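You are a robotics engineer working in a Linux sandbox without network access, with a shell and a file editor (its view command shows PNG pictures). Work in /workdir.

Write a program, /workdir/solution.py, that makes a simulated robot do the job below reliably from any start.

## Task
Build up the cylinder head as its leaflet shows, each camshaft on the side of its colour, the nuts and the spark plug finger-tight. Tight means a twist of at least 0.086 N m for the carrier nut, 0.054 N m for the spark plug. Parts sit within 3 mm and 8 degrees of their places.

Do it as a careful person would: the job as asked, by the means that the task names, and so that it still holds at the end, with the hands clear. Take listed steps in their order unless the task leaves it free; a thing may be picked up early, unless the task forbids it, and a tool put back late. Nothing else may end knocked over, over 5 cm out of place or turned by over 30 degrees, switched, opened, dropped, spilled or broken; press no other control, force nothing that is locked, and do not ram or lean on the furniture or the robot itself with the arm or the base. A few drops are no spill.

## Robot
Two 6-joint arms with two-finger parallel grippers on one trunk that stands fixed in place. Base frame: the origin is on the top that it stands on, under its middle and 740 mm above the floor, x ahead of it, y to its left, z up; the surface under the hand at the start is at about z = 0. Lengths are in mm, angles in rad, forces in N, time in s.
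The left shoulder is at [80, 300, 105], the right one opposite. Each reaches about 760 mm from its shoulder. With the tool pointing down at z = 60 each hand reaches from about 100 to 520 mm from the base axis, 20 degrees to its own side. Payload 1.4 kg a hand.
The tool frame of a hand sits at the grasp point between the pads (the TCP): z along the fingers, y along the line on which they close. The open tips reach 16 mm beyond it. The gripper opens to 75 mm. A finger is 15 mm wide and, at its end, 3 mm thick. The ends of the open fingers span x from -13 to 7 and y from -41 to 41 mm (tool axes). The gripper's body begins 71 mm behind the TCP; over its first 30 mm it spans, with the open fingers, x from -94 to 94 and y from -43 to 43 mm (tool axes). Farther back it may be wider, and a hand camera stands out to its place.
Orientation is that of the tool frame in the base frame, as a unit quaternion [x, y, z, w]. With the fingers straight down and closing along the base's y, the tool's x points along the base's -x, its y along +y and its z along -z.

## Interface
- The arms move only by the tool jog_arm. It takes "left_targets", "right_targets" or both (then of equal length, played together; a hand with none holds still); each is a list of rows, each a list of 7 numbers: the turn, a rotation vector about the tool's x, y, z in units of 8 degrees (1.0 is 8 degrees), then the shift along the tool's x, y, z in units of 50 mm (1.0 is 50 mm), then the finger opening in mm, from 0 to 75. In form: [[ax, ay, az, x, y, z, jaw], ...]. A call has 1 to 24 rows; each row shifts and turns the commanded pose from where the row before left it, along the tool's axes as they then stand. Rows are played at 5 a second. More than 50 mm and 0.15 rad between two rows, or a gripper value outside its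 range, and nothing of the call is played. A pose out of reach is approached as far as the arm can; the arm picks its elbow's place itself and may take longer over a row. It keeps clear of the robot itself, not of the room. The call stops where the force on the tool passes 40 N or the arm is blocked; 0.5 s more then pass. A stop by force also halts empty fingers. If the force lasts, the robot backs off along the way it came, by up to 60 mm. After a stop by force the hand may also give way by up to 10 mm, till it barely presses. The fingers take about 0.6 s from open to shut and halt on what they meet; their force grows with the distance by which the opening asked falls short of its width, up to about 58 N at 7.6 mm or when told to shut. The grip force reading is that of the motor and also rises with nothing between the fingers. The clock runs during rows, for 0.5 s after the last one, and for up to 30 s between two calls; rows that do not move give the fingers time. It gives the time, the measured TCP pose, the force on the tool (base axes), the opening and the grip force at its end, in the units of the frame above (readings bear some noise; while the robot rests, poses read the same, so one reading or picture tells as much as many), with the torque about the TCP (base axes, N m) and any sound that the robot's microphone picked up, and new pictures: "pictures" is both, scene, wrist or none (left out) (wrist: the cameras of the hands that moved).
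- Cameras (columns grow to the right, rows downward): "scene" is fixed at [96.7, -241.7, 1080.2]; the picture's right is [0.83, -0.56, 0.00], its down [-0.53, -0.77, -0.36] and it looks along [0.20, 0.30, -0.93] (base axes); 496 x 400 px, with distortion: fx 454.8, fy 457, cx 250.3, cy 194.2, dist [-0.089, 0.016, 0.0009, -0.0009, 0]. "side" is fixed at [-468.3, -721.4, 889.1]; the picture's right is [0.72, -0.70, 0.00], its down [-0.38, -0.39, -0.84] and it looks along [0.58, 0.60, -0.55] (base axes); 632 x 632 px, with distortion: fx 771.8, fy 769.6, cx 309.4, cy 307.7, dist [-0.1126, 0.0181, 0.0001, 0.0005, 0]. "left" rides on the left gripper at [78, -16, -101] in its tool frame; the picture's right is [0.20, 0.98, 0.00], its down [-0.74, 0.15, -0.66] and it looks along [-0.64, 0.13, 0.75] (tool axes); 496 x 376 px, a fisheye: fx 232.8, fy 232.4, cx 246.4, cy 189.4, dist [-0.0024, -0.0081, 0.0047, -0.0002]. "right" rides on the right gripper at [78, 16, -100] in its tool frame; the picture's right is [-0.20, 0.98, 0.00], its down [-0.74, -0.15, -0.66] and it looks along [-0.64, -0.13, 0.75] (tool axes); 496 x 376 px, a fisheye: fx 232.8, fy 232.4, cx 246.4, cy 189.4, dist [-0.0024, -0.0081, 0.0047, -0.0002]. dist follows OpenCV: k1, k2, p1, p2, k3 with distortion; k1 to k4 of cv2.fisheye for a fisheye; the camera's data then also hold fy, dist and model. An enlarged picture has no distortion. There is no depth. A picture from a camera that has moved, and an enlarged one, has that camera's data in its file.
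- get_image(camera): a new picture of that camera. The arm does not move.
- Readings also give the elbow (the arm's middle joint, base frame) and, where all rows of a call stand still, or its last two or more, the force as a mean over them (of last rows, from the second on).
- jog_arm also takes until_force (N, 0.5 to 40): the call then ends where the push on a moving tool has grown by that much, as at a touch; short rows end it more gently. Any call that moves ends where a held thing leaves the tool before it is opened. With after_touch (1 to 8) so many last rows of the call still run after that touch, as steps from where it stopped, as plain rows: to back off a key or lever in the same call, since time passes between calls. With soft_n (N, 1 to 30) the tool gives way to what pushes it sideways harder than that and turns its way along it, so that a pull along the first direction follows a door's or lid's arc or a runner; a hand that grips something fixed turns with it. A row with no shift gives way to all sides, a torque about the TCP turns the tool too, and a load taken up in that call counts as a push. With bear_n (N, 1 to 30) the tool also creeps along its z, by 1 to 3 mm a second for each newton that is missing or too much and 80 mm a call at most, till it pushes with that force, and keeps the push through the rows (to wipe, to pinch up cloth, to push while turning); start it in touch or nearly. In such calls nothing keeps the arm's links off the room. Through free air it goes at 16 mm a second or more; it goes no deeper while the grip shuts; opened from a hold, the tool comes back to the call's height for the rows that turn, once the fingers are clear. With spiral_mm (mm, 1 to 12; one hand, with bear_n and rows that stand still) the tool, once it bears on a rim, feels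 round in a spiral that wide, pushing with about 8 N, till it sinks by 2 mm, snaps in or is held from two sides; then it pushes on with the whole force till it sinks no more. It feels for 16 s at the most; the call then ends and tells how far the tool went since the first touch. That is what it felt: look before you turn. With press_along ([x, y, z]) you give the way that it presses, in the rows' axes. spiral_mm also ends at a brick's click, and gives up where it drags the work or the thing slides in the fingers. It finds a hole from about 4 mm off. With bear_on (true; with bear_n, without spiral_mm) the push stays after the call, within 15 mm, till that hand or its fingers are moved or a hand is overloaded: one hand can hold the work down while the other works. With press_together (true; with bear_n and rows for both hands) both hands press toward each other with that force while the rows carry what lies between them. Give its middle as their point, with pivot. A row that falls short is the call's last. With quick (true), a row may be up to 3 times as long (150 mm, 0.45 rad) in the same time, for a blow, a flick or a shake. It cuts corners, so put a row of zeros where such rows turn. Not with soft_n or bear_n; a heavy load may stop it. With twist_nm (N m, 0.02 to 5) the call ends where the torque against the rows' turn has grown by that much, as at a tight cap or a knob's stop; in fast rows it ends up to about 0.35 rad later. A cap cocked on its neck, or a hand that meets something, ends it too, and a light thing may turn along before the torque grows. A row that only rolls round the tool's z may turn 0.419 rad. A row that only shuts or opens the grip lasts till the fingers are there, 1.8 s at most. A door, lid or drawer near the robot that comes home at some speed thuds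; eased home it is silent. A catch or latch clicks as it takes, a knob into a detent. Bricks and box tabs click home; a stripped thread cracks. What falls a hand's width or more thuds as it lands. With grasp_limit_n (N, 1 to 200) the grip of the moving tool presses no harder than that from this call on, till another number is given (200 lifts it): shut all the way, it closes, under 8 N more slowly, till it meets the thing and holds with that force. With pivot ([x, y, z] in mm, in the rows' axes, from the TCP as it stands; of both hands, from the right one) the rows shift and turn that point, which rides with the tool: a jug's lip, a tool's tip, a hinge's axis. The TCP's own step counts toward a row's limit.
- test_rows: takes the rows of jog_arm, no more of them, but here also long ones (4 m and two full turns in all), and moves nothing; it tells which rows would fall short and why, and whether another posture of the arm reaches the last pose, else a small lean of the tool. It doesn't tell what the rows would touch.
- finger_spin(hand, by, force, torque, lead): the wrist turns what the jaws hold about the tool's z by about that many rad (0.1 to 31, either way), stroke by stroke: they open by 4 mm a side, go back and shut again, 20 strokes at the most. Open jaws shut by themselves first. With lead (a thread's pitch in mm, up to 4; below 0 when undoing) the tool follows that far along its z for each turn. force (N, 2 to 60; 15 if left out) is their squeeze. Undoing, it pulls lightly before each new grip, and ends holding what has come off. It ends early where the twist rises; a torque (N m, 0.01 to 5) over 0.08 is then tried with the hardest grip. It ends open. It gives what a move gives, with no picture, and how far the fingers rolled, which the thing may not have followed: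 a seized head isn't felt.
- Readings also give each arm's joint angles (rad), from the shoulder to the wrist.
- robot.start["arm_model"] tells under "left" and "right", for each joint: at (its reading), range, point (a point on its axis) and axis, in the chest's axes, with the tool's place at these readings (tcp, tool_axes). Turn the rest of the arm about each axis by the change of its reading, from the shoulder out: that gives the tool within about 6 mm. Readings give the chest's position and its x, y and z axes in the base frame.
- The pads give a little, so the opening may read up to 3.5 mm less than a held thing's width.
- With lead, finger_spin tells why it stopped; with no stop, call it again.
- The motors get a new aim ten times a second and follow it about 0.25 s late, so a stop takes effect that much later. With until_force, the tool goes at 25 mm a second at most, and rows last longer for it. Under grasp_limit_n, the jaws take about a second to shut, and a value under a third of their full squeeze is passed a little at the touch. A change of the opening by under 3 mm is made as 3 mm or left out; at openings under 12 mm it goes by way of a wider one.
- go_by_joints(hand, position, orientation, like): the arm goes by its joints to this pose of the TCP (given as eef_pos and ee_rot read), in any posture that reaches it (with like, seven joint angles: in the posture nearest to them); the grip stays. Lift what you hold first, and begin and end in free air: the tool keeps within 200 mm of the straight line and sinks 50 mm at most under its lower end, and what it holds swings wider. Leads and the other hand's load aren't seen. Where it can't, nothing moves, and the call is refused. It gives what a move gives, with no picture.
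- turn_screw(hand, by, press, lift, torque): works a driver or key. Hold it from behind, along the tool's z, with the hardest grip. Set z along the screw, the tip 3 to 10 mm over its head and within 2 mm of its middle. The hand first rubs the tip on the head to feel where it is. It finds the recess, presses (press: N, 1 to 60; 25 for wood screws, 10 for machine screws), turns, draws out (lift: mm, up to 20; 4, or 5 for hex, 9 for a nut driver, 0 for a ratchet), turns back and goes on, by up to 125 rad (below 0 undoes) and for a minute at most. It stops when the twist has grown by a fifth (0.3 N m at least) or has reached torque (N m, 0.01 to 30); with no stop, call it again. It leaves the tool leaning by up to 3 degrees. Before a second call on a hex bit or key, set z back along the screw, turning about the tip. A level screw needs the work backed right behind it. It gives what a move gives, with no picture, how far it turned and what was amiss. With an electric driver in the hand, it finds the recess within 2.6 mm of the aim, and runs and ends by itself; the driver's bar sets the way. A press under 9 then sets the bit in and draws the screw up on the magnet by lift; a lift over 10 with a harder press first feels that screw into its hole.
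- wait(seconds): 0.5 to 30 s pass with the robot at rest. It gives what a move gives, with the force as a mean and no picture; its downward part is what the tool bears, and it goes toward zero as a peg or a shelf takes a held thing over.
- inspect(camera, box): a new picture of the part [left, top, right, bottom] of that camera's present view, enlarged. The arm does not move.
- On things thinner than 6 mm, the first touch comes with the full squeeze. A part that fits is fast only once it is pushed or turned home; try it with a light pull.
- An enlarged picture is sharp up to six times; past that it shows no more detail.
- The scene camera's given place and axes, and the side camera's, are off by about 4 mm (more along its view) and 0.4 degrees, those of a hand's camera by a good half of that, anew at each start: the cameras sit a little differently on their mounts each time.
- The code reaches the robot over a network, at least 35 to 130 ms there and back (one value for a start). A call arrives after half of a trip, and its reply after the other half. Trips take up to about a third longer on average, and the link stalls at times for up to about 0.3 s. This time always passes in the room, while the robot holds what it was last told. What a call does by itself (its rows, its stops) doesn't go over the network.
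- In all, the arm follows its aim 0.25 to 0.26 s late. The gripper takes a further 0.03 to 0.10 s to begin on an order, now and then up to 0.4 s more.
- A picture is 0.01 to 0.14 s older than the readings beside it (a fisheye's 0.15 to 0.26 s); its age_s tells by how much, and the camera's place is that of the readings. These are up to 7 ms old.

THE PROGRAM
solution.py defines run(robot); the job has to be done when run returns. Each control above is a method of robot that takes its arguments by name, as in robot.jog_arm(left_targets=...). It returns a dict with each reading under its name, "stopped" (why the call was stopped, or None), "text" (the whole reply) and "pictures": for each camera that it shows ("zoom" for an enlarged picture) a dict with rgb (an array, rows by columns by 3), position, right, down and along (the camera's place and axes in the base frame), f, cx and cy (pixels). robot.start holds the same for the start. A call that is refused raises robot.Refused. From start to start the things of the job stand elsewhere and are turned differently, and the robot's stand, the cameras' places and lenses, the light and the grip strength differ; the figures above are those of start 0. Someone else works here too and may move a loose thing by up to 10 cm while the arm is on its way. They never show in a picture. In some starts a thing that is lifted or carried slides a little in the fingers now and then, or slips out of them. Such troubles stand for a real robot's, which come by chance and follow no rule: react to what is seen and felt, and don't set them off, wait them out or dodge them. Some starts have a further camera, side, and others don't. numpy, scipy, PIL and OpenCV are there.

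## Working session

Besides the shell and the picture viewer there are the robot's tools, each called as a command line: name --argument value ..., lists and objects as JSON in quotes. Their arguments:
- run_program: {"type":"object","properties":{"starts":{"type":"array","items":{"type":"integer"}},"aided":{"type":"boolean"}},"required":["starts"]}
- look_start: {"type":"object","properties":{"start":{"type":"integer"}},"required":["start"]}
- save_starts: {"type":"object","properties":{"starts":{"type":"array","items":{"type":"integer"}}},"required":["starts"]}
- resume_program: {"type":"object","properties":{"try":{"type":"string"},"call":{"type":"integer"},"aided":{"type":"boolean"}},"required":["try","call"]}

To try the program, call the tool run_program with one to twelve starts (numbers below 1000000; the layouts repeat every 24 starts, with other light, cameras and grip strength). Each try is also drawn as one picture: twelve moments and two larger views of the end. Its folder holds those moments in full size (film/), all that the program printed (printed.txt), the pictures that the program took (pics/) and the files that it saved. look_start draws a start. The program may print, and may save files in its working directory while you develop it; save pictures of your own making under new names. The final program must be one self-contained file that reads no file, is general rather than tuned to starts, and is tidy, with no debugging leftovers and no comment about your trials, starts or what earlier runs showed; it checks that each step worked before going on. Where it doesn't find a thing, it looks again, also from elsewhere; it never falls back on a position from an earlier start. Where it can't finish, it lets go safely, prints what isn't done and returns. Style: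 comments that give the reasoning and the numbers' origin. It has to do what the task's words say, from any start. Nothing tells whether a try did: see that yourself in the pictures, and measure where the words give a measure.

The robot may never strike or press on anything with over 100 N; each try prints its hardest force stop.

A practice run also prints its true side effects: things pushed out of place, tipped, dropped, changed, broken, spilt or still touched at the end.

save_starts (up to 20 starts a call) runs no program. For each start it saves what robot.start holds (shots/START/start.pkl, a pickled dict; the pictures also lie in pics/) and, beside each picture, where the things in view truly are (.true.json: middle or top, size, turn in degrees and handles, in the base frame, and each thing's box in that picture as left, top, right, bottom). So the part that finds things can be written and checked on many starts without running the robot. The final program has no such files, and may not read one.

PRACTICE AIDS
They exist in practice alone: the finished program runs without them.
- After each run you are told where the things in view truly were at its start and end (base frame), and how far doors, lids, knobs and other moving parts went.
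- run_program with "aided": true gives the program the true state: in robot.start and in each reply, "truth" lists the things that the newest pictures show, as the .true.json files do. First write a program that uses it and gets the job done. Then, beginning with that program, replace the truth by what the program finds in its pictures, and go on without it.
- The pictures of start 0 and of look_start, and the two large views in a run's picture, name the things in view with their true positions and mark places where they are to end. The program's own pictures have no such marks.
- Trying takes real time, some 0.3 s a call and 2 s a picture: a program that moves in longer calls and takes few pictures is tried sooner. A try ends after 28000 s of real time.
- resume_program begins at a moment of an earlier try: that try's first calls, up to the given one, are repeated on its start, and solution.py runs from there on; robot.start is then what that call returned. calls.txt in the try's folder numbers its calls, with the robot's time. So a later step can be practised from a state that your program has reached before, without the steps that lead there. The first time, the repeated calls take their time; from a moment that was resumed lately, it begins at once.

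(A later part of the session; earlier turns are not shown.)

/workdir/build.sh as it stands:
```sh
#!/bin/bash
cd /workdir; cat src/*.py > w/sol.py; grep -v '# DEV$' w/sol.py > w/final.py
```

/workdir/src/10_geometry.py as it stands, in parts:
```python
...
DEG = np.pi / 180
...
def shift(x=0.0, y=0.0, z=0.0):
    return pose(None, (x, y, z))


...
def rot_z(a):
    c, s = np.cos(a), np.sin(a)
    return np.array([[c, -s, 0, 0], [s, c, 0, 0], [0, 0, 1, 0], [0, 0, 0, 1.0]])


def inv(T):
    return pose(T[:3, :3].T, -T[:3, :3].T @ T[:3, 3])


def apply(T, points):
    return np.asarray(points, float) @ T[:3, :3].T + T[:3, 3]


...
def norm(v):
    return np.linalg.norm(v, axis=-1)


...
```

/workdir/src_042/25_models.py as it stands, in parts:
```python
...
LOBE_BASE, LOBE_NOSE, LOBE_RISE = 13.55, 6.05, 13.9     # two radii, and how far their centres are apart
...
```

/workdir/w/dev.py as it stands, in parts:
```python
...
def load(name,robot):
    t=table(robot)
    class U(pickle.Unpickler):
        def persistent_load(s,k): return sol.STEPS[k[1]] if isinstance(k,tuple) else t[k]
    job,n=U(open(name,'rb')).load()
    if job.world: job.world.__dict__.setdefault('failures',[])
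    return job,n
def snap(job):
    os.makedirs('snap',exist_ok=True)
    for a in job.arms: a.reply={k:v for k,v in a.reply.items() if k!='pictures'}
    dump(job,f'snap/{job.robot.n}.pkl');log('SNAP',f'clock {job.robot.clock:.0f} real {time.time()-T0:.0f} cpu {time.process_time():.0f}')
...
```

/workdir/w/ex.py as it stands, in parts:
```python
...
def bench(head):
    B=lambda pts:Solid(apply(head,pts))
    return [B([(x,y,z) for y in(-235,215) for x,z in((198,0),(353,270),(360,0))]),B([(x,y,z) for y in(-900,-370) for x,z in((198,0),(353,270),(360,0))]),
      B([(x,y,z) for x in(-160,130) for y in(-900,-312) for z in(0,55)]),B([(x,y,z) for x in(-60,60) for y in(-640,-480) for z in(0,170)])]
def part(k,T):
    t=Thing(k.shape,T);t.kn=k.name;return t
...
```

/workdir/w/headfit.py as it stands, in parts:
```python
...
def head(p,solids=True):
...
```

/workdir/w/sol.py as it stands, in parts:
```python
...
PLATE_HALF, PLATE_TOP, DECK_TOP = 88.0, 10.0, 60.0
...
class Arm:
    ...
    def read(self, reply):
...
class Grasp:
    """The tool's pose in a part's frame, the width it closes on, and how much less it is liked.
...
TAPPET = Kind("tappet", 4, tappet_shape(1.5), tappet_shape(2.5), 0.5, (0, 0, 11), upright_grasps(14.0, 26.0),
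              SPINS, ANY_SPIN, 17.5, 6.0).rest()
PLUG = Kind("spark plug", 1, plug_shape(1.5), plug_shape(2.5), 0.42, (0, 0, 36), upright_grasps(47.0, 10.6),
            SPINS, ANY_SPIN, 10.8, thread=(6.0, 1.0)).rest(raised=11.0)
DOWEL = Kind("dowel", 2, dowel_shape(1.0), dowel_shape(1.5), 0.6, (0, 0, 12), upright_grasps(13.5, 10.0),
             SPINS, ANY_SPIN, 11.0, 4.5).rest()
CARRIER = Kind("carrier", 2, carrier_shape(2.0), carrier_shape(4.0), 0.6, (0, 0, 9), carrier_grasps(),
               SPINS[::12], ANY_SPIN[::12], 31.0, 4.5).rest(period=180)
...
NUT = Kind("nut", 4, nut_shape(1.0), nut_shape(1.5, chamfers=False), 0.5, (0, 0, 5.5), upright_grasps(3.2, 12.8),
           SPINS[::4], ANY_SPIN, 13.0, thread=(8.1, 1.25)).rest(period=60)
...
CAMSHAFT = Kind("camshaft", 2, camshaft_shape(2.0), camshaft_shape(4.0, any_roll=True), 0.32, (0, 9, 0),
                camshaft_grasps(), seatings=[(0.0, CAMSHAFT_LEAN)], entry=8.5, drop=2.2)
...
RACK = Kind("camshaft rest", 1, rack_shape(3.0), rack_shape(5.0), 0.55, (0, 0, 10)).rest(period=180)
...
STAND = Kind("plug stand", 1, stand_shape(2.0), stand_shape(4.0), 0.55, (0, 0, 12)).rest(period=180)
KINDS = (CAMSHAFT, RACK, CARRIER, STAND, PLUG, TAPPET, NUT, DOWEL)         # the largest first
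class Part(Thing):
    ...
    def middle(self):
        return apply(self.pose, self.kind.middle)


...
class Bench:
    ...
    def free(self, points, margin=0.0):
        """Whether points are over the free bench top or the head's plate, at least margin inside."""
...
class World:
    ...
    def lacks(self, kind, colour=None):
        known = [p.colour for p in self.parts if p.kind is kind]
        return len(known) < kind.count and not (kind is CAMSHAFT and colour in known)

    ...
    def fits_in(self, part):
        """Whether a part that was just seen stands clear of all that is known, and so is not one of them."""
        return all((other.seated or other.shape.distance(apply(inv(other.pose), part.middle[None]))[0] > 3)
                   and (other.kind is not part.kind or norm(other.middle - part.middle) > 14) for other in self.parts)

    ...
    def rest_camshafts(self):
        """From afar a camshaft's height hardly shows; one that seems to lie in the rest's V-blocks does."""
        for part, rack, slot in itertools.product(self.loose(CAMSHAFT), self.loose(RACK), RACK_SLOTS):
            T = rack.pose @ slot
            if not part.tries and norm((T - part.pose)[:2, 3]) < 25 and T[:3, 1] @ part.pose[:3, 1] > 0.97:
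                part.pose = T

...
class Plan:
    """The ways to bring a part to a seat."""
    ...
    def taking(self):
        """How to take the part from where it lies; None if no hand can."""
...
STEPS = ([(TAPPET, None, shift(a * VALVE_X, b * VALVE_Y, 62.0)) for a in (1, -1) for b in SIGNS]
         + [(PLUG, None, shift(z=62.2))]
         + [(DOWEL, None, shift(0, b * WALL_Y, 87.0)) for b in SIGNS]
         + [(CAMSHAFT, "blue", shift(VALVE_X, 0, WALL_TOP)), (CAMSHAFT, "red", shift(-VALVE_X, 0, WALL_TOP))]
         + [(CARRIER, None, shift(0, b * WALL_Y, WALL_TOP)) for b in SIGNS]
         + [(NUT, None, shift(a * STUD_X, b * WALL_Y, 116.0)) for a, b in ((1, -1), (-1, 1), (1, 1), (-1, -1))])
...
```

```bash
cd /workdir/w; ./E <<'EOF'
sub('55','''def camshaft_grasps(''','''def askew_grasps(grasps):
    """Pinches of a nut from off its flats, for where the hand has no room to face them; the jaws turn it."""
    return [Grasp(rot_z(yaw * DEG) @ square.pose, square.width * math.cos((30 - abs(yaw)) * DEG) / math.cos(30 * DEG),
                  square.cost + abs(yaw) / 10, square) for square in grasps for yaw in (0, 10, -10, 20, -20)]


def camshaft_grasps(''')
sub('55','''# Top-heavy on''','''NUT.last_resorts = askew_grasps(NUT.grasps)
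# Top-heavy on''')
sub('55','''for a part that has fallen into a tight spot''','''for a part that lies in a tight spot''')
sub('80','''        least, most = (2 * LOBE_BASE, grasp.width + 2.5) if kind is CAMSHAFT else (grasp.width, grasp.width + 0.7)
''','''        width = grasp.closed.width
        least, most = (2 * LOBE_BASE, width + 2.5) if kind is CAMSHAFT else (width, width + 0.7)
''')
EOF
cat P; grep -n "PLATE_HALF\|PLATE_TOP\|DECK_TOP" ../src/25_models.py | head; sed -n '/class Bench/,/^def /p' ../src/*.py | head -60
```

```text
#!/bin/bash
# run a python snippet from stdin with sol's names, and snap(run,n) to load a job offline
cd /workdir/w; { cat <<'X'
import dev,sys,pickle,os,time,glob,sol
from sol import *
class Rb:
    class Refused(Exception): pass
    def test_rows(s,**k): return {'text':'every row'}
def snap(run,n):
    r=Rb();r.start=pickle.load(open(f'/workdir/runs/{run}/start.pkl','rb'));r.n=0;r.truth=None;dev.R[0]=r
    job=dev.load(f'/workdir/runs/{run}/snap/{n}.pkl',r)[0];dev.J[0]=job;return job
sol.stuck=lambda *a:None
sol.log=lambda *a:None
sol.show=lambda *a:None
X
cat; } > /workdir/w/_p.py; python _p.py "$@"
6:PLATE_HALF, PLATE_TOP, DECK_TOP = 88.0, 10.0, 60.0
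17:    s.solids.append(Solid([(a * x, b * y, z) for a in SIGNS for b in SIGNS for z in (0, PLATE_TOP)
18:                           for x, y in ((PLATE_HALF, 82), (82, PLATE_HALF))]))
19:    s.box((-73, -62, 0), (73, 62, DECK_TOP))
20:    s.cylinder(np.eye(4), 12.8, DECK_TOP, BOSS_TOP, (False, True))
24:        s.line((a * PLATE_HALF, -78, 9.4), (a * PLATE_HALF, 78, 9.4))
25:        s.line((-78, a * PLATE_HALF, 9.4), (78, a * PLATE_HALF, 9.4))
26:        s.line(*[(a * x, y, DECK_TOP) for x, y in ((59, -25), (59, 25), (71, 25), (71, -25), (59, -25))])
29:        s.box((-71, y0, DECK_TOP), (71, y1, WALL_TOP - saddle))
31:            s.box((x0, y0, DECK_TOP), (x1, y1, WALL_TOP))
class Bench:
    """The free part of the bench top, and what stands round it."""

    def __init__(self, head, leaflet):
        self.head = head
        # A leaflet that was not made out is taken to fill all the room that there is for it.
        self.leaflets = [(leaflet, 216) if leaflet is not None else (head @ shift(195, 22), 280),
                         (head @ OTHER_LEAFLET[0], OTHER_LEAFLET[1])]
        mat = Shape(10.0)
        for inset, top in ((0, 13), (14, 36), (100, 55)):     # the mat's rim, and the parts laid out on it
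            mat.box((*np.add(MAT[0], inset), 0), (*np.subtract(MAT[1], inset), top))
        mat.box((-60, -640, 0), (60, -480, 200))  # the gearbox shaft that stands on it
        self.fittings = [(mat, head)] + [(leaflet_shape(half), T) for T, half in self.leaflets]
        self.blocks = [Solid(apply(T, solid.corners)) for shape, T in self.fittings for solid in shape.solids]

    def free(self, points, margin=0.0):
        """Whether points are over the free bench top or the head's plate, at least margin inside."""
        xy = apply(inv(self.head), points)[..., :2]
        free = np.minimum(xy - BENCH_LOW, BENCH_HIGH - xy).min(axis=-1) > margin
        taken = [(self.head, *MAT), (self.head, (-68, -60), (68, 60))]
        for T, low, high in taken + [(T, (4, -half + 10), (165, half - 10)) for T, half in self.leaflets]:
            xy = apply(inv(T), points)[..., :2]
            free &= np.maximum(low - xy, xy - high).max(axis=-1) > margin
        return free


class FixedCamera:
    def __init__(self, robot, name):
        self.robot, self.name = robot, name
        self.camera = camera_pose(robot.start["pictures"][name])

    def look(self, point, radius):
        picture = enlarge(self.robot, self.name, self.camera, point, radius)
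        return picture and View(picture, self.camera)


def grid(xs, ys, z=0.0):
```

```bash
cd /workdir/w; ./E <<'EOF'
sub('65','''        self.lost = []                            # parts that were struck off, of kinds that are still lacking
''','''        self.lost = []                            # parts that were struck off, of kinds that are still lacking
        self.faint, self.surveys = [], 0          # finds not yet believed, and the surveys since all was known
''')
sub('65','''        if not self.lost:
            self.chances = 0.05 * (self.places[:, 2] < DECK_TOP)
        near = np.exp(-0.5 * (norm(self.places[:, :2] - part.middle[:2]) / 90) ** 2)
''','''        # One that was only ever seen faintly may not have been there at all; then the search goes on as before.
        if part.sure and not self.lost:
            self.chances = 0.05 * (self.places[:, 2] < DECK_TOP)
        near = np.exp(-0.5 * (norm(self.places[:, :2] - part.middle[:2]) / 90) ** 2) * (1.0 if part.sure else 0.1)
''')
sub('65','''    def guesses(self''','''    def believes(self, part):
        """A faint find counts only after a search for a better one, and the later where one has misled before."""
        mistakes = sum(not p.sure and norm(p.middle - part.middle) < 15 for p in self.lost)
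        return part.sure or part.merit > part.kind.least + SURE_MERIT * (1 + mistakes - self.surveys / 4)

    def guesses(self''')
sub('65','''            found, fallen = [], kind.long and any(p.kind is kind for p in self.lost)
''','''            found = [p for p in self.faint if p.kind is kind]
            fallen = kind.long and any(p.kind is kind for p in self.lost)
''')
sub('65','''                    self.parts.append(part)
                    log(" found", kind.name, part.colour or "", part.middle.round(), part.merit)  # DEV
''','''                    (self.parts if self.believes(part) else faint).append(part)
                    log(" found" if self.believes(part) else " faint", kind.name, part.colour or "", part.middle.round(), part.merit)  # DEV
''')
sub('65','''            self.rest_camshafts()

''','''            self.rest_camshafts()
        self.faint = [p for p in faint if self.lacks(p.kind) and self.fits_in(p)]
        self.surveys = (self.surveys + 1) * any(map(self.lacks, KINDS))

''')
sub('65','''        masked = {}
''','''        masked, faint = {}, []
''')
sub('55','''        self.checked = self.seated''','''        # Print, and the corners of other things, can pass faintly for a small part that stands alone.
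        self.sure = kind not in (TAPPET, DOWEL, NUT) or merit > kind.least + SURE_MERIT
        self.checked = self.seated''')
sub('55','''KINDS = (CAMSHAFT, RACK, CARRIER, STAND, PLUG, TAPPET, NUT, DOWEL)         # the largest first
''','''KINDS = (CAMSHAFT, RACK, CARRIER, STAND, PLUG, TAPPET, NUT, DOWEL)         # the largest first
SURE_MERIT = 0.1                                  # how far over its kind's least a find is beyond doubt
''')
sub('80','''        part.checked, part.misses, part.origin = False, 0, inv(arm.bias) @ arm.pose @ arm.hold
''','''        part.sure, part.checked, part.misses, part.origin = True, False, 0, inv(arm.bias) @ arm.pose @ arm.hold
''')
EOF
cat E; cd ..; ./build.sh; for s in 36 37 38 39 40 41 42 43 44 45 46 47; do grep -m1 "head scene" runs/043_start$s/log.txt; ls runs/043_start$s/snap | sort -n | tr '\n' ' '; echo; done
```

```text
#!/bin/bash
# run an edit script from stdin, then rebuild
cd /workdir/w; { echo "from ed import *"; cat; } > /tmp/e.py; PYTHONPATH=. python /tmp/e.py && ../build.sh && python -c "import dev"
9 head scene 0.92 [369.9 379.9] -0.26 0.50
stuck199.pkl stuck246.pkl stuck247.pkl stuck86.pkl 37.pkl 72.pkl 162.pkl 199.pkl 446.pkl 616.pkl 650.pkl 678.pkl 726.pkl 774.pkl 849.pkl 895.pkl 1026.pkl 1133.pkl 1257.pkl 1367.pkl 
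10 head scene 0.91 [372.1 77.5] 0.29 0.44
58.pkl 91.pkl 133.pkl 170.pkl 204.pkl 395.pkl 428.pkl 463.pkl 511.pkl 688.pkl 749.pkl 794.pkl 973.pkl 1093.pkl 1224.pkl 1363.pkl 
10 head scene 0.91 [357.7 77.1] -0.30 0.52
84.pkl 125.pkl 152.pkl 184.pkl 221.pkl 366.pkl 396.pkl 430.pkl 472.pkl 505.pkl 558.pkl 646.pkl 815.pkl 924.pkl 1060.pkl 1191.pkl 
10 head scene 0.87 [360.4 126.8] 0.34 0.43
stuck176.pkl stuck177.pkl 63.pkl 100.pkl 133.pkl 176.pkl 221.pkl 587.pkl 623.pkl 653.pkl 693.pkl 731.pkl 773.pkl 818.pkl 949.pkl 1098.pkl 1206.pkl 1338.pkl 
10 head scene 0.90 [362.7 91.4] 0.00 0.48
62.pkl 100.pkl 146.pkl 178.pkl 228.pkl 391.pkl 423.pkl 472.pkl 539.pkl 574.pkl 616.pkl 696.pkl 843.pkl 982.pkl 1128.pkl 1278.pkl 
9 head scene 0.84 [363.6 384. ] -0.14 0.26
87.pkl 124.pkl 157.pkl 222.pkl 260.pkl 419.pkl 447.pkl 481.pkl 569.pkl 601.pkl 636.pkl 675.pkl 805.pkl 963.pkl 1065.pkl 1208.pkl 
10 head scene 0.94 [370.3 382.4] 0.00 0.52
39.pkl 69.pkl 102.pkl 149.pkl 183.pkl 339.pkl 385.pkl 419.pkl 459.pkl 577.pkl 629.pkl 708.pkl 870.pkl 997.pkl 1135.pkl 1282.pkl 
10 head scene 0.87 [370.2 136. ] 0.09 0.48
stuck1031.pkl stuck1035.pkl stuck1036.pkl stuck1040.pkl stuck1041.pkl stuck1045.pkl stuck1046.pkl stuck1050.pkl stuck1051.pkl stuck1058.pkl stuck1059.pkl stuck1073.pkl stuck1074.pkl stuck1081.pkl stuck1082.pkl stuck1118.pkl stuck1122.pkl stuck1123.pkl stuck655.pkl 60.pkl 97.pkl 142.pkl 177.pkl 210.pkl 359.pkl 388.pkl 472.pkl 516.pkl 550.pkl 591.pkl 655.pkl 777.pkl 902.pkl 1031.pkl 1294.pkl 
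10 head scene 0.93 [364.6 387. ] 0.10 0.55
37.pkl 72.pkl 125.pkl 157.pkl 192.pkl 334.pkl 371.pkl 401.pkl 437.pkl 544.pkl 604.pkl 641.pkl 773.pkl 895.pkl 1038.pkl 1168.pkl 
10 head scene 0.95 [368.9 81.7] 0.05 0.51
61.pkl 96.pkl 131.pkl 169.pkl 220.pkl 372.pkl 405.pkl 438.pkl 480.pkl 509.pkl 552.pkl 611.pkl 748.pkl 865.pkl 1024.pkl 1139.pkl 
10 head scene 0.89 [374.7 81.7] 0.39 0.46
62.pkl 98.pkl 137.pkl 174.pkl 203.pkl 350.pkl 390.pkl 448.pkl 485.pkl 565.pkl 631.pkl 696.pkl 824.pkl 951.pkl 1109.pkl 1251.pkl 
10 head scene 0.91 [359.4 81.8] -0.23 0.55
69.pkl 100.pkl 130.pkl 162.pkl 189.pkl 351.pkl 424.pkl 553.pkl 605.pkl 644.pkl 702.pkl 748.pkl 909.pkl 1027.pkl 1154.pkl 1288.pkl 
```

```bash
cd /workdir/w; python - <<'EOF'
s=open('dev.py').read()
s=s.replace("""    if job.world: job.world.__dict__.setdefault('failures',[])
""","""    if job.world:
        for k,v in dict(failures=[],faint=[],surveys=0).items(): job.world.__dict__.setdefault(k,v)
        for p in job.world.parts+job.world.lost: p.__dict__.setdefault('sure',True)
""")
open('dev.py','w').write(s)
EOF
cat > fmap.txt <<'EOF'
run,n,kindname=sys.argv[1:4]
job=snap(run,n);w=job.world
kind=[k for k in KINDS if k.name==kindname][0]
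w.parts=[p for p in w.parts if p.seated]
seat=w.head@[s for k,_,s in STEPS if k is kind][-1]
rng=np.random.default_rng(0)
xs=np.arange(-140,141,14);ys=np.arange(-140,141,14)
t=time.time()
for x in xs[::-1]:
    row=''
    for y in ys[::-1]:
        m=max(abs(x),abs(y))
        p=apply(w.head,(x,y,0))
        if m<88+kind.radius*0.6 or not w.bench.free(p[None],5)[0]: row+=' ';continue
        part=Part(kind,shift(*p)@rot_z(rng.uniform(0,6.28))@kind.rests[0][0],1,None,False);w.parts.append(part)
        st=Plan(w,job.arms,part,seat).taking();w.parts.remove(part)
        row+='X' if st is None else '.' if st.grasp in kind.grasps else 'o'
    print(f'{x:5d}',row,flush=True)
print(time.time()-t)
EOF
(./P 043_start43 1031 nut < fmap.txt > /tmp/m1.txt 2>&1 &) ; sleep 3; timeout 560 ./P 043_start37 1224 nut < fmap.txt; cat /tmp/m1.txt
```

```text
  140 ...........o.........
  126 .....................
  112 .........o...........
   98 ....oXXXXXXXXXXX.....
   84 ....             ....
   70 ....             ....
   56 ....             ....
   42 ....             ....
   28 ....             ....
   14 ....             ....
    0 ....             ....
  -14 ....             ....
  -28 ....             ....
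  -42 ....             ....
  -56 ....             ....
  -70 ....             ....
  -84 ....             ....
  -98 .....................
 -112 .....................
 -126 .....................
 -140 .....................
227.6127290725708
  140 .....................
  126 ..............o......
  112 .........o...........
   98 ....oXXXXXXXXXXo.....
   84 ....             ....
   70 ....             ....
   56 ....             ....
   42 ....             ....
   28 ....             ....
   14 ....             ....
    0 ....             ....
  -14 ....             ....
  -28 ....             ....
  -42 ....             ....
  -56 ....             ....
  -70 ....             ....
  -84 ....             ....
  -98 .....................
 -112 .....................
 -126 .....................
 -140 .....................
202.6286313533783
```

```bash
cd /workdir/w; (./P 043_start43 177 tappet < fmap.txt > /tmp/m1.txt 2>&1 &) ; sleep 2; (./P 043_start43 388 dowel < fmap.txt > /tmp/m2.txt 2>&1 &); cd ..; awk '$1>=221 && $1<=480' runs/043_start39/log.txt | grep -v "turn\|loose" | cut -c1-175 | head -150
```

```text
221    part 0.96 [-1.12 0.97 -0.91] [0.01 0.12 -0. ] | T [-38. 19. 73.] off [0.2 -0.3 0.1] tilt 0/0
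221   confirm tappet [0.11 0.08 -0.45] 0.14
221 SNAP clock 358 real 474 cpu 81
221 STEP 4 spark plug
221  fetch spark plug [466. -146. 47.] left grasp 4 5.82 9.28
224    part 0.64 [4.45 -8.64 1.19] [-0.1 0.03 0. ] | T [104. -277. 48.] off [-4.4 5.6 -0.2] tilt 0/0
224  fetch spark plug [471. -155. 47.] left grasp 5 5.08 9.56
227    part 0.71 [-4.53 3.51 4.7 ] [-0.31 -0.07 -0. ] | T [104. -277. 48.] off [0.1 2.1 -3.7] tilt 0/0
230    part 0.74 [0.16 0.2 0.41] [-0.19 -0.02 -0. ] | T [104. -277. 48.] off [-0. 1.9 0.6] tilt 0/1
238    grasp [-0.18 -0.07 0.43] gap 9.50 53.60
239    load [0. 0. 0. 0. 0. 0.]
240    held 0.88 0.45 9.50 [-0.23 0.21 1.78 -0.2 -2.42 0.22] | T [102. -274. 59.] off [-1.5 3.9 1. ] tilt 1/1
240  deliver seat 3.04 120.00 0.04
244    head 0.82 527 [-2. 0.76 -1.45]
245    held 0.81 0.81 9.50 [0.08 -0.11 -0.11 -0.01 0.23 0.02] | T [-2. -1. 125.] off [-0. -0.8 0.6] tilt 3/1
247    head 0.77 423 [0.03 -0.86 -0.38]
248    gauge 1.30 [0.72 0.54 -0.44] | T [-2. 9. 111.] off [-3.2 -2.1 0.9] tilt 7/3 | T [-2. 9. 111.] off [-4.1 -2.8 1.5] tilt 7/3
256    head 0.83 383 [0.34 0.99 0.31]
256    aim [-0.52 -0.83 -0.22] [-1.03 -0.17 0.92]
259    head 0.81 377 [-0.46 -1.08 -0.24]
259    aim [0.65 1.22 0.55] [-0.54 -0.52 0.94]
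270    head 0.80 368 [0.61 0.86 -0.04]
270    aim [-0.08 -0.22 -1.24] [-0.23 0.2 -0.33]
271     dip 0.30 [0.81 1.34 4.37] | T [-4. -3. 111.] off [-5. -3.6 1.9] tilt 8/1
272     z -3.20 [1.73 1.2 4.22] [0.3, -2.5, 3.5] | T [-3. -2. 111.] off [-4.1 -3.2 2.1] tilt 8/1
273     z -6.70 [4.25 1.95 4.4 ] [-0.6, 0.1, 4.9] | T [-2. -1. 110.] off [-5.1 -2.8 0.9] tilt 8/2
274 TROUBLE the spark plug did not go in
274  deliver seat 3.33 120.00 0.01
275    head 0.83 495 [-0.61 -0.6 0.43]
276    held 0.79 0.34 9.50 [0.06 -0.14 -2.51 0.01 6.91 0.03] | T [-6. -2. 122.] off [-0.6 -0.2 0.9] tilt 9/7
278    head 0.79 467 [0.35 0.44 -0.33]
279    gauge 3.26 [0.87 0.33 -0.37] | T [-4. 9. 111.] off [-1.2 0.4 0.3] tilt 3/2 | T [-4. 9. 111.] off [-4. -0.6 1.5] tilt 3/2
286    head 0.79 428 [0.11 0.41 -0.16]
286    aim [-0.23 -0.69 -0.72] [-0.03 0.13 -0.48]
296    head 0.78 420 [0.07 0.37 0.32]
296    aim [-0.24 -0.45 -1.1 ] [-0.64 -0.13 0.29]
299    head 0.80 417 [0.23 0.02 -0.38]
299    aim [-0.43 0.12 -0.42] [-0.54 -0.16 0.13]
300     dip 0.30 [0.38 0.07 3.86] | T [-3. -2. 111.] off [-3.7 -1.4 2.5] tilt 3/1
301     z -3.20 [3.16 -1.54 4.03] [0.0, -1.2, 2.2] | T [-2. -3. 110.] off [-4.4 -1.9 1.3] tilt 2/1
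302     z -6.70 [6.39 -3.32 4.41] [-1.1, 1.5, 3.2] | T [1. -4. 111.] off [-4.1 -1.4 1.9] tilt 2/2
303 TROUBLE the spark plug did not go in
303  deliver seat 4.14 120.00 0.04
304    head 0.82 547 [-0.92 -1.13 0.15]
305    held 0.70 0.52 9.50 [-0.55 -0.17 -1.01 0.01 1.34 0.02] | T [-3. -1. 122.] off [-2.4 -0.4 1. ] tilt 3/1
307    head 0.77 396 [0.63 1.33 -0.12]
308    gauge 2.41 [0.75 0.56 -0.34] | T [-1. 7. 111.] off [-2.9 -3.1 0.7] tilt 2/2 | T [-1. 7. 111.] off [-4.8 -4.5 1.5] tilt 2/2
312    head 0.74 352 [-0.34 -0.65 -0.19]
312    aim [0.07 0.88 0.56] [0.19 -0.31 -0.79]
317    head 0.76 355 [-0.3 -1.2 0.19]
317    aim [0.39 1.24 0.31] [0.13 -0.46 -0.65]
328    head 0.77 358 [0.48 1.29 -0.46]
328    aim [-0.01 -0.08 0.6 ] [-0.89 -0.72 -0.07]
329     dip 0.30 [0.04 0.36 3.8 ] | T [-3. -3. 111.] off [-4.4 -2.8 2.5] tilt 2/2
330     z -3.20 [0.71 -0.11 3.98] [0.3, -0.7, 3.3] | T [-3. -3. 110.] off [-4.1 -3.3 1.3] tilt 1/1
331     z -6.70 [2.93 -0.05 4.31] [-0.1, 0.1, 4.7] | T [-2. -3. 110.] off [-4.7 -3.3 1. ] tilt 1/1
332 TROUBLE the spark plug did not go in
332  deliver seat 4.45 120.00 0.04
333    head 0.81 476 [-0.55 -0.47 0.48]
334    held 0.65 0.45 9.50 [-0.78 0.02 -0.54 -0.01 2.67 0.08] | T [-3. -3. 122.] off [-2.7 -2.1 1. ] tilt 2/3
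336    head 0.75 395 [0.55 0.22 -0.07]
337    gauge 2.16 [0.77 0.56 -0.31] | T [-5. 3. 111.] off [-3. -2.1 0.8] tilt 2/1 | T [-5. 3. 111.] off [-4.7 -3.3 1.5] tilt 2/1
343    head 0.79 340 [-0.27 0.48 -0.42]
343    aim [-0.08 -0.54 0.72] [0.22 0.11 -0.44]
354    head 0.76 342 [-0.02 0.19 0.05]
354    aim [-0.49 -0.09 -0.99] [0.13 0.15 -0.32]
361    head 0.75 346 [0.43 0.15 0.15]
361    aim [-0.49 0.17 -0.62] [-0.22 -0.06 -0.14]
372    head 0.76 344 [-0.08 -0.22 -0.07]
372    aim [-0.02 -0.15 -0.71] [-0.73 -0.39 0.12]
373     dip 0.30 [-0.13 0.37 4.42] | T [-5. -5. 111.] off [-4.8 -4.1 1.9] tilt 2/2
374     z -3.20 [0.39 0.69 4.25] [-0.5, -4.1, 4.6] | T [-6. -4. 111.] off [-5.4 -4.5 2.1] tilt 2/1
375     z -6.70 [4.91 0.98 4.63] [-1.5, 0.0, 5.8] | T [-2. -4. 111.] off [-5.2 -4.5 1.7] tilt 3/2
376 TROUBLE the spark plug did not go in
376  deliver seat 4.80 120.00 0.04
377    head 0.78 471 [-0.61 -1.13 0.42]
378    held 0.61 0.46 9.50 [-0.03 -0.19 -1.51 0.09 1.42 -0.06] | T [-6. -5. 122.] off [-3.7 -2.7 0.9] tilt 1/2
380    head 0.74 399 [0.64 1.13 -0.32]
381    gauge 3.30 [0.78 0.57 -0.26] | T [-5. 7. 111.] off [-4.3 -4.2 0.6] tilt 4/2 | T [-5. 7. 111.] off [-6.9 -6. 1.5] tilt 4/2
390    head 0.74 330 [-0.03 -0.2 -0.03]
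390    aim [-0.28 0.36 0.37] [-0.46 0.12 -0.46]
391     dip 0.30 [0.32 0.37 4.46] | T [-6. -5. 111.] off [-6.4 -4.8 1.8] tilt 3/1
392     z -3.20 [1.41 -0.49 4.18] [0.1, -4.9, 3.7] | T [-6. -5. 111.] off [-6.9 -4.4 2.1] tilt 3/1
393     z -6.70 [4.37 -0.24 4.46] [-0.5, -2.3, 4.8] | T [-3. -5. 111.] off [-6.2 -4.7 1.9] tilt 4/2
394 TROUBLE the spark plug did not go in
394  deliver seat 5.08 120.00 0.04
395    head 0.80 465 [-0.53 -0.56 0.14]
396    held 0.67 0.55 9.50 [0.42 -0.03 -2.6 0.09 0.51 -0.1 ] | T [-7. -5. 122.] off [-4. -3.3 0.7] tilt 2/0
398    head 0.74 373 [-0.08 0.28 -0.11]
399    gauge 1.99 [0.78 0.57 -0.27] | T [-5. 6. 111.] off [-3.4 -2.6 1. ] tilt 4/2 | T [-5. 6. 111.] off [-5. -3.7 1.5] tilt 4/2
405    head 0.74 335 [0.71 0.54 0.1 ]
405    aim [-0.4 -0.67 -0.59] [-0.15 0.42 -0.87]
408    head 0.75 322 [0.04 -0.21 -0.4 ]
408    aim [-0.03 -0.12 -0.05] [-0.03 0.24 -1.04]
409     dip 0.30 [0.51 0.46 4.38] | T [-5. -4. 111.] off [-6.6 -4.7 1.9] tilt 3/1
410     z -3.20 [0.88 0.35 4.08] [0.8, -2.9, 2.3] | T [-5. -3. 111.] off [-6.4 -4.1 2.2] tilt 3/1
411     z -6.70 [3.5 0.11 4.43] [-1.1, 0.6, 5.2] | T [-3. -3. 111.] off [-6.5 -3.9 1.9] tilt 4/2
412 TROUBLE the spark plug did not go in
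412  deliver seat 5.28 60.00 -0.06
413    head 0.80 469 [-0.94 -0.79 0.36]
414    held 0.62 0.44 9.50 [-0.08 -0.13 -1.54 0.04 1.64 -0.08] | T [-5. -5. 121.] off [-3.8 -3.4 0.7] tilt 2/2
417    head 0.49 447 [0.93 0.51 0.42]
418    head 0.73 544 [0.86 1.66 0.56]
419    gauge 0.78 [0.88 -0.4 -0.26] | T [-4. 7. 111.] off [-4.7 2.2 1.3] tilt 4/0 | T [-4. 7. 111.] off [-5.4 2.5 1.5] tilt 4/0
427    head 0.70 389 [0.41 0.01 -0.03]
427    aim [-0.73 -0.05 0.18] [-0.54 0.25 0.72]
438    head 0.72 376 [0.21 0.2 -0.19]
438    aim [-0.15 0.52 -0.54] [-0.84 0.32 0.53]
442    head 0.80 363 [-0.11 -0.25 0.06]
442    aim [0.3 0.21 0.54] [0.07 -0.54 -1.67]
443     dip 0.30 [-0.27 -0.63 4.38] | T [-6. 1. 111.] off [-5.2 2.5 1.9] tilt 3/1
444     z -3.20 [3.28 -1.04 4.01] [0.8, -0.7, 2.3] | T [-5. 1. 110.] off [-6.5 2.5 1.3] tilt 5/1
445     z -6.70 [6.65 -2.06 2.84] [-2.5, 1.6, 3.6] | T [-2. 0. 109.] off [-6.4 2.4 1.5] tilt 5/2
446     z -10.20 [6.63 -1.6 2.53] [-1.1, 1.0, 5.9] | T [-2. 1. 108.] off [-6.4 3. 0.8] tilt 5/2
447 TROUBLE the spark plug did not go in
447  deliver seat 5.96 60.00 -0.06
448    head 0.77 498 [0.2 0.41 0.19]
449    held 0.68 0.67 9.50 [1.2 0.02 -2.3 0.08 -1.13 -0.06] | T [-9. 1. 121.] off [-4.3 2. 0.8] tilt 4/2
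451    head 0.71 417 [-0.6 -0.49 0.01]
452    gauge -0.23 [0.87 -0.41 -0.26] | T [3. 7. 111.] off [-5.7 2.9 1.6] tilt 3/0 | T [3. 7. 111.] off [-5.5 2.8 1.5] tilt 3/0
457    head 0.73 385 [0.08 0.32 -0.43]
457    aim [-0.32 -0.13 0.92] [-0.41 -0.28 0.26]
458     dip 0.30 [0.35 -0.18 4.39] | T [-5. 2. 111.] off [-5.7 2.6 1.9] tilt 2/1
459     z -3.20 [3.58 -0.98 3.09] [1.9, -1.0, 1.9] | T [-3. 2. 109.] off [-5.8 2.6 1.2] tilt 4/1
460     z -6.70 [3.71 -1.86 -0.67] [1.2, 0.3, 2.8] | T [-2. 1. 105.] off [-5.1 2.6 1. ] tilt 6/1
461    unload [3.58 -9.05 -7.5 -11.59 8.31 1.82] [-0.53 -8.64 0.99 -4.42 4.83 0.33]
463    risen [-2.73 0.37 26.46]
464    head 0.23 329 [0.28 -0.43 0.04]
465    head 0.72 376 [2.42 -0.56 3.37]
466    part 0.63 [3.76 -10.85 0.22] [1.11 0.16 -0.02] | T [0. 0. 105.] off [-1.7 14.5 3.1] tilt 0/1
466   confirm spark plug [2.5 -14.9 3.22] 1.36
466  fetch spark plug [362. 113. 101.] left grasp 1 1.88 3.75
469    head 0.84 670 [-0. 0.62 -0.22]
470    part 0.72 [-1.12 14.65 1.23] [0.55 0.68 -0.01] | T [0. 0. 105.] off [-0.7 -0.2 1.8] tilt 0/1
470  tighten left grasp 1 2.34 120.00
473    head 0.89 688 [-0.2 0.26 -0.02]
```

```bash
cd /workdir; grep -h "gauge" runs/043_start*/log.txt runs/038_start*/log.txt runs/037_start*/log.txt| cut -c1-175; grep -n "BOSS_TOP" src/25_models.py | head -3; for d in runs/043_* runs/038_* runs/037_*; do echo -n "$(basename $d):$(grep -c 'spark plug did not go in' $d/log.txt) "; done; sed -n '/def plug_shape/,/^def /p' src/25_models.py
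```

```text
467    gauge 1.28 [0.04 0.57 -0.82] | T [-8. 2. 111.] off [0.1 -0. 0.5] tilt 2/2 | T [-8. 2. 111.] off [0. -0.8 1.5] tilt 2/2
227    gauge -1.53 [0.65 0.51 -0.56] | T [-5. 4. 111.] off [-1.6 -1.6 2.3] tilt 1/1 | T [-5. 4. 111.] off [-0.6 -0.8 1.5] tilt 1/1
243    gauge -0.89 [0.67 0.51 -0.54] | T [-7. 5. 111.] off [-1.7 -1.8 2. ] tilt 1/1 | T [-7. 5. 111.] off [-1.1 -1.4 1.5] tilt 1/1
248    gauge 1.30 [0.72 0.54 -0.44] | T [-2. 9. 111.] off [-3.2 -2.1 0.9] tilt 7/3 | T [-2. 9. 111.] off [-4.1 -2.8 1.5] tilt 7/3
279    gauge 3.26 [0.87 0.33 -0.37] | T [-4. 9. 111.] off [-1.2 0.4 0.3] tilt 3/2 | T [-4. 9. 111.] off [-4. -0.6 1.5] tilt 3/2
308    gauge 2.41 [0.75 0.56 -0.34] | T [-1. 7. 111.] off [-2.9 -3.1 0.7] tilt 2/2 | T [-1. 7. 111.] off [-4.8 -4.5 1.5] tilt 2/2
337    gauge 2.16 [0.77 0.56 -0.31] | T [-5. 3. 111.] off [-3. -2.1 0.8] tilt 2/1 | T [-5. 3. 111.] off [-4.7 -3.3 1.5] tilt 2/1
381    gauge 3.30 [0.78 0.57 -0.26] | T [-5. 7. 111.] off [-4.3 -4.2 0.6] tilt 4/2 | T [-5. 7. 111.] off [-6.9 -6. 1.5] tilt 4/2
399    gauge 1.99 [0.78 0.57 -0.27] | T [-5. 6. 111.] off [-3.4 -2.6 1. ] tilt 4/2 | T [-5. 6. 111.] off [-5. -3.7 1.5] tilt 4/2
419    gauge 0.78 [0.88 -0.4 -0.26] | T [-4. 7. 111.] off [-4.7 2.2 1.3] tilt 4/0 | T [-4. 7. 111.] off [-5.4 2.5 1.5] tilt 4/0
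452    gauge -0.23 [0.87 -0.41 -0.26] | T [3. 7. 111.] off [-5.7 2.9 1.6] tilt 3/0 | T [3. 7. 111.] off [-5.5 2.8 1.5] tilt 3/0
252    gauge 0.37 [-0.14 0.8 -0.58] | T [-8. -2. 111.] off [0.6 0.6 1.3] tilt 2/1 | T [-8. -2. 111.] off [0.6 0.3 1.5] tilt 2/1
282    gauge 0.34 [0.03 0.57 -0.82] | T [-9. 2. 111.] off [-0.5 0.8 1.2] tilt 2/2 | T [-9. 2. 111.] off [-0.5 0.6 1.5] tilt 2/2
203    gauge -0.41 [0.04 0.59 -0.81] | T [-6. 3. 111.] off [0.3 0.2 1.8] tilt 2/2 | T [-6. 3. 111.] off [0.3 0.4 1.5] tilt 2/2
231    gauge -0.97 [0.65 0.52 -0.55] | T [-9. 6. 111.] off [-2.6 -1.3 2.1] tilt 2/2 | T [-9. 6. 111.] off [-1.9 -0.8 1.5] tilt 2/2
211    gauge 0.39 [0.03 0.57 -0.82] | T [-8. 1. 111.] off [0.3 -0.6 1.2] tilt 2/2 | T [-8. 1. 111.] off [0.3 -0.8 1.5] tilt 2/2
244    gauge -1.10 [-0.12 0.81 -0.58] | T [-8. -2. 111.] off [0.9 -1.4 2.1] tilt 1/1 | T [-8. -2. 111.] off [0.7 -0.5 1.5] tilt 1/1
225    gauge -0.23 [0.64 0.5 -0.58] | T [-7. 5. 111.] off [-1.2 -1. 1.7] tilt 1/1 | T [-7. 5. 111.] off [-1.1 -0.9 1.5] tilt 1/1
219    gauge 1.31 [-0.11 0.81 -0.57] | T [-7. 0. 111.] off [0.3 0. 0.8] tilt 2/0 | T [-7. 0. 111.] off [0.4 -1.1 1.5] tilt 2/0
255    gauge 0.70 [0.27 0.6 -0.75] | T [-7. 1. 111.] off [1.4 -0.2 1. ] tilt 3/1 | T [-7. 1. 111.] off [1.2 -0.6 1.5] tilt 3/1
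231    gauge 2.17 [0.04 0.58 -0.82] | T [-8. 1. 111.] off [0.5 -0.3 -0.3] tilt 2/2 | T [-8. 1. 111.] off [0.4 -1.5 1.5] tilt 2/2
225    gauge -1.70 [0.68 0.3 -0.67] | T [-5. 6. 111.] off [-0.8 -0.5 2.7] tilt 2/2 | T [-5. 6. 111.] off [0.3 0.1 1.5] tilt 2/2
329    gauge 1.61 [0.03 0.58 -0.82] | T [-9. 3. 111.] off [-0.4 1.7 0.2] tilt 3/2 | T [-9. 3. 111.] off [-0.5 0.8 1.5] tilt 3/2
245    gauge -1.17 [0.6 0.47 -0.64] | T [-6. 5. 111.] off [-1. -0.4 2.2] tilt 1/1 | T [-6. 5. 111.] off [-0.3 0.1 1.5] tilt 1/1
243    gauge 0.13 [0.13 0.46 -0.88] | T [-12.91 13.87 111. ] off [-4.9 12.2 1.4] tilt 3/2 | T [-12.91 13.87 111. ] off [-4.9 12.2 1.5] tilt 3/2
272    gauge 2.25 [0.24 0.6 -0.77] | T [-6. 2. 111.] off [1.7 0.9 -0.2] tilt 3/1 | T [-6. 2. 111.] off [1.1 -0.5 1.5] tilt 3/1
254    gauge -1.43 [0.65 0.51 -0.56] | T [-8. 5. 111.] off [-1.8 -0.9 2.3] tilt 2/2 | T [-8. 5. 111.] off [-0.9 -0.2 1.5] tilt 2/2
249    gauge 0.87 [0.25 0.62 -0.75] | T [-7. 2. 111.] off [0.8 0. 0.9] tilt 2/1 | T [-7. 2. 111.] off [0.6 -0.5 1.5] tilt 2/1
266    gauge 0.99 [0.38 0.54 -0.75] | T [-2.2 -6.68 111. ] off [3.8 -11.3 0.8] tilt 3/2 | T [-2.2 -6.68 111. ] off [3.4 -11.8 1.5] tilt 3/2
284    gauge 1.43 [0.26 0.62 -0.74] | T [-8. 5. 111.] off [0.7 0.1 0.4] tilt 3/1 | T [-8. 5. 111.] off [0.3 -0.8 1.5] tilt 3/1
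238    gauge 1.46 [0.04 0.57 -0.82] | T [-8. 0. 111.] off [-0.2 1.2 0.3] tilt 2/1 | T [-8. 0. 111.] off [-0.2 0.4 1.5] tilt 2/1
8:BOSS_TOP = 73.0
20:    s.cylinder(np.eye(4), 12.8, DECK_TOP, BOSS_TOP, (False, True))
21:    s.arc(shift(z=BOSS_TOP), 5.3)
043_start36:0 043_start37:0 043_start38:0 043_start39:7 043_start40:0 043_start41:0 043_start42:0 043_start43:0 043_start44:0 043_start45:0 043_start46:0 043_start47:0 038_start1:0 038_start10:0 038_start11:0 038_start12:0 038_start14:0 038_start2:0 038_start21:0 038_start3:0 038_start4:0 038_start5:0 038_start6:0 038_start8:0 037_start0:0 037_start11:0 037_start14:0 037_start15:0 037_start16:0 037_start17:0 037_start2:0 037_start20:0 037_start5:0 037_start7:0 037_start8:4 037_start9:0 def plug_shape(spacing):
    """Origin at the end of the thread. The hexagon may stand any way, so it has no edges here."""
    s = Shape(spacing)
    s.cylinder(np.eye(4), 4.95, 0, 12.2, (True, False))
    s.cylinder(np.eye(4), 7.5, 12.2, 21.7, (True, False))
    s.prism(np.eye(4), 9.1, 21.7, 30.5)
    s.prism(np.eye(4), 5.3, 30.5, 65)
    s.cylinder(np.eye(4), 5.3, 35, 61, (False, False))
    for z in (39.75, 41.65):                     # the green ring
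        s.arc(shift(z=z), 5.42)
    s.cylinder(np.eye(4), 3.0, 65.6, 72.6, (True, False))
    s.arc(shift(z=73), 2.6)
    return s


def carrier_shape(spacing):
```

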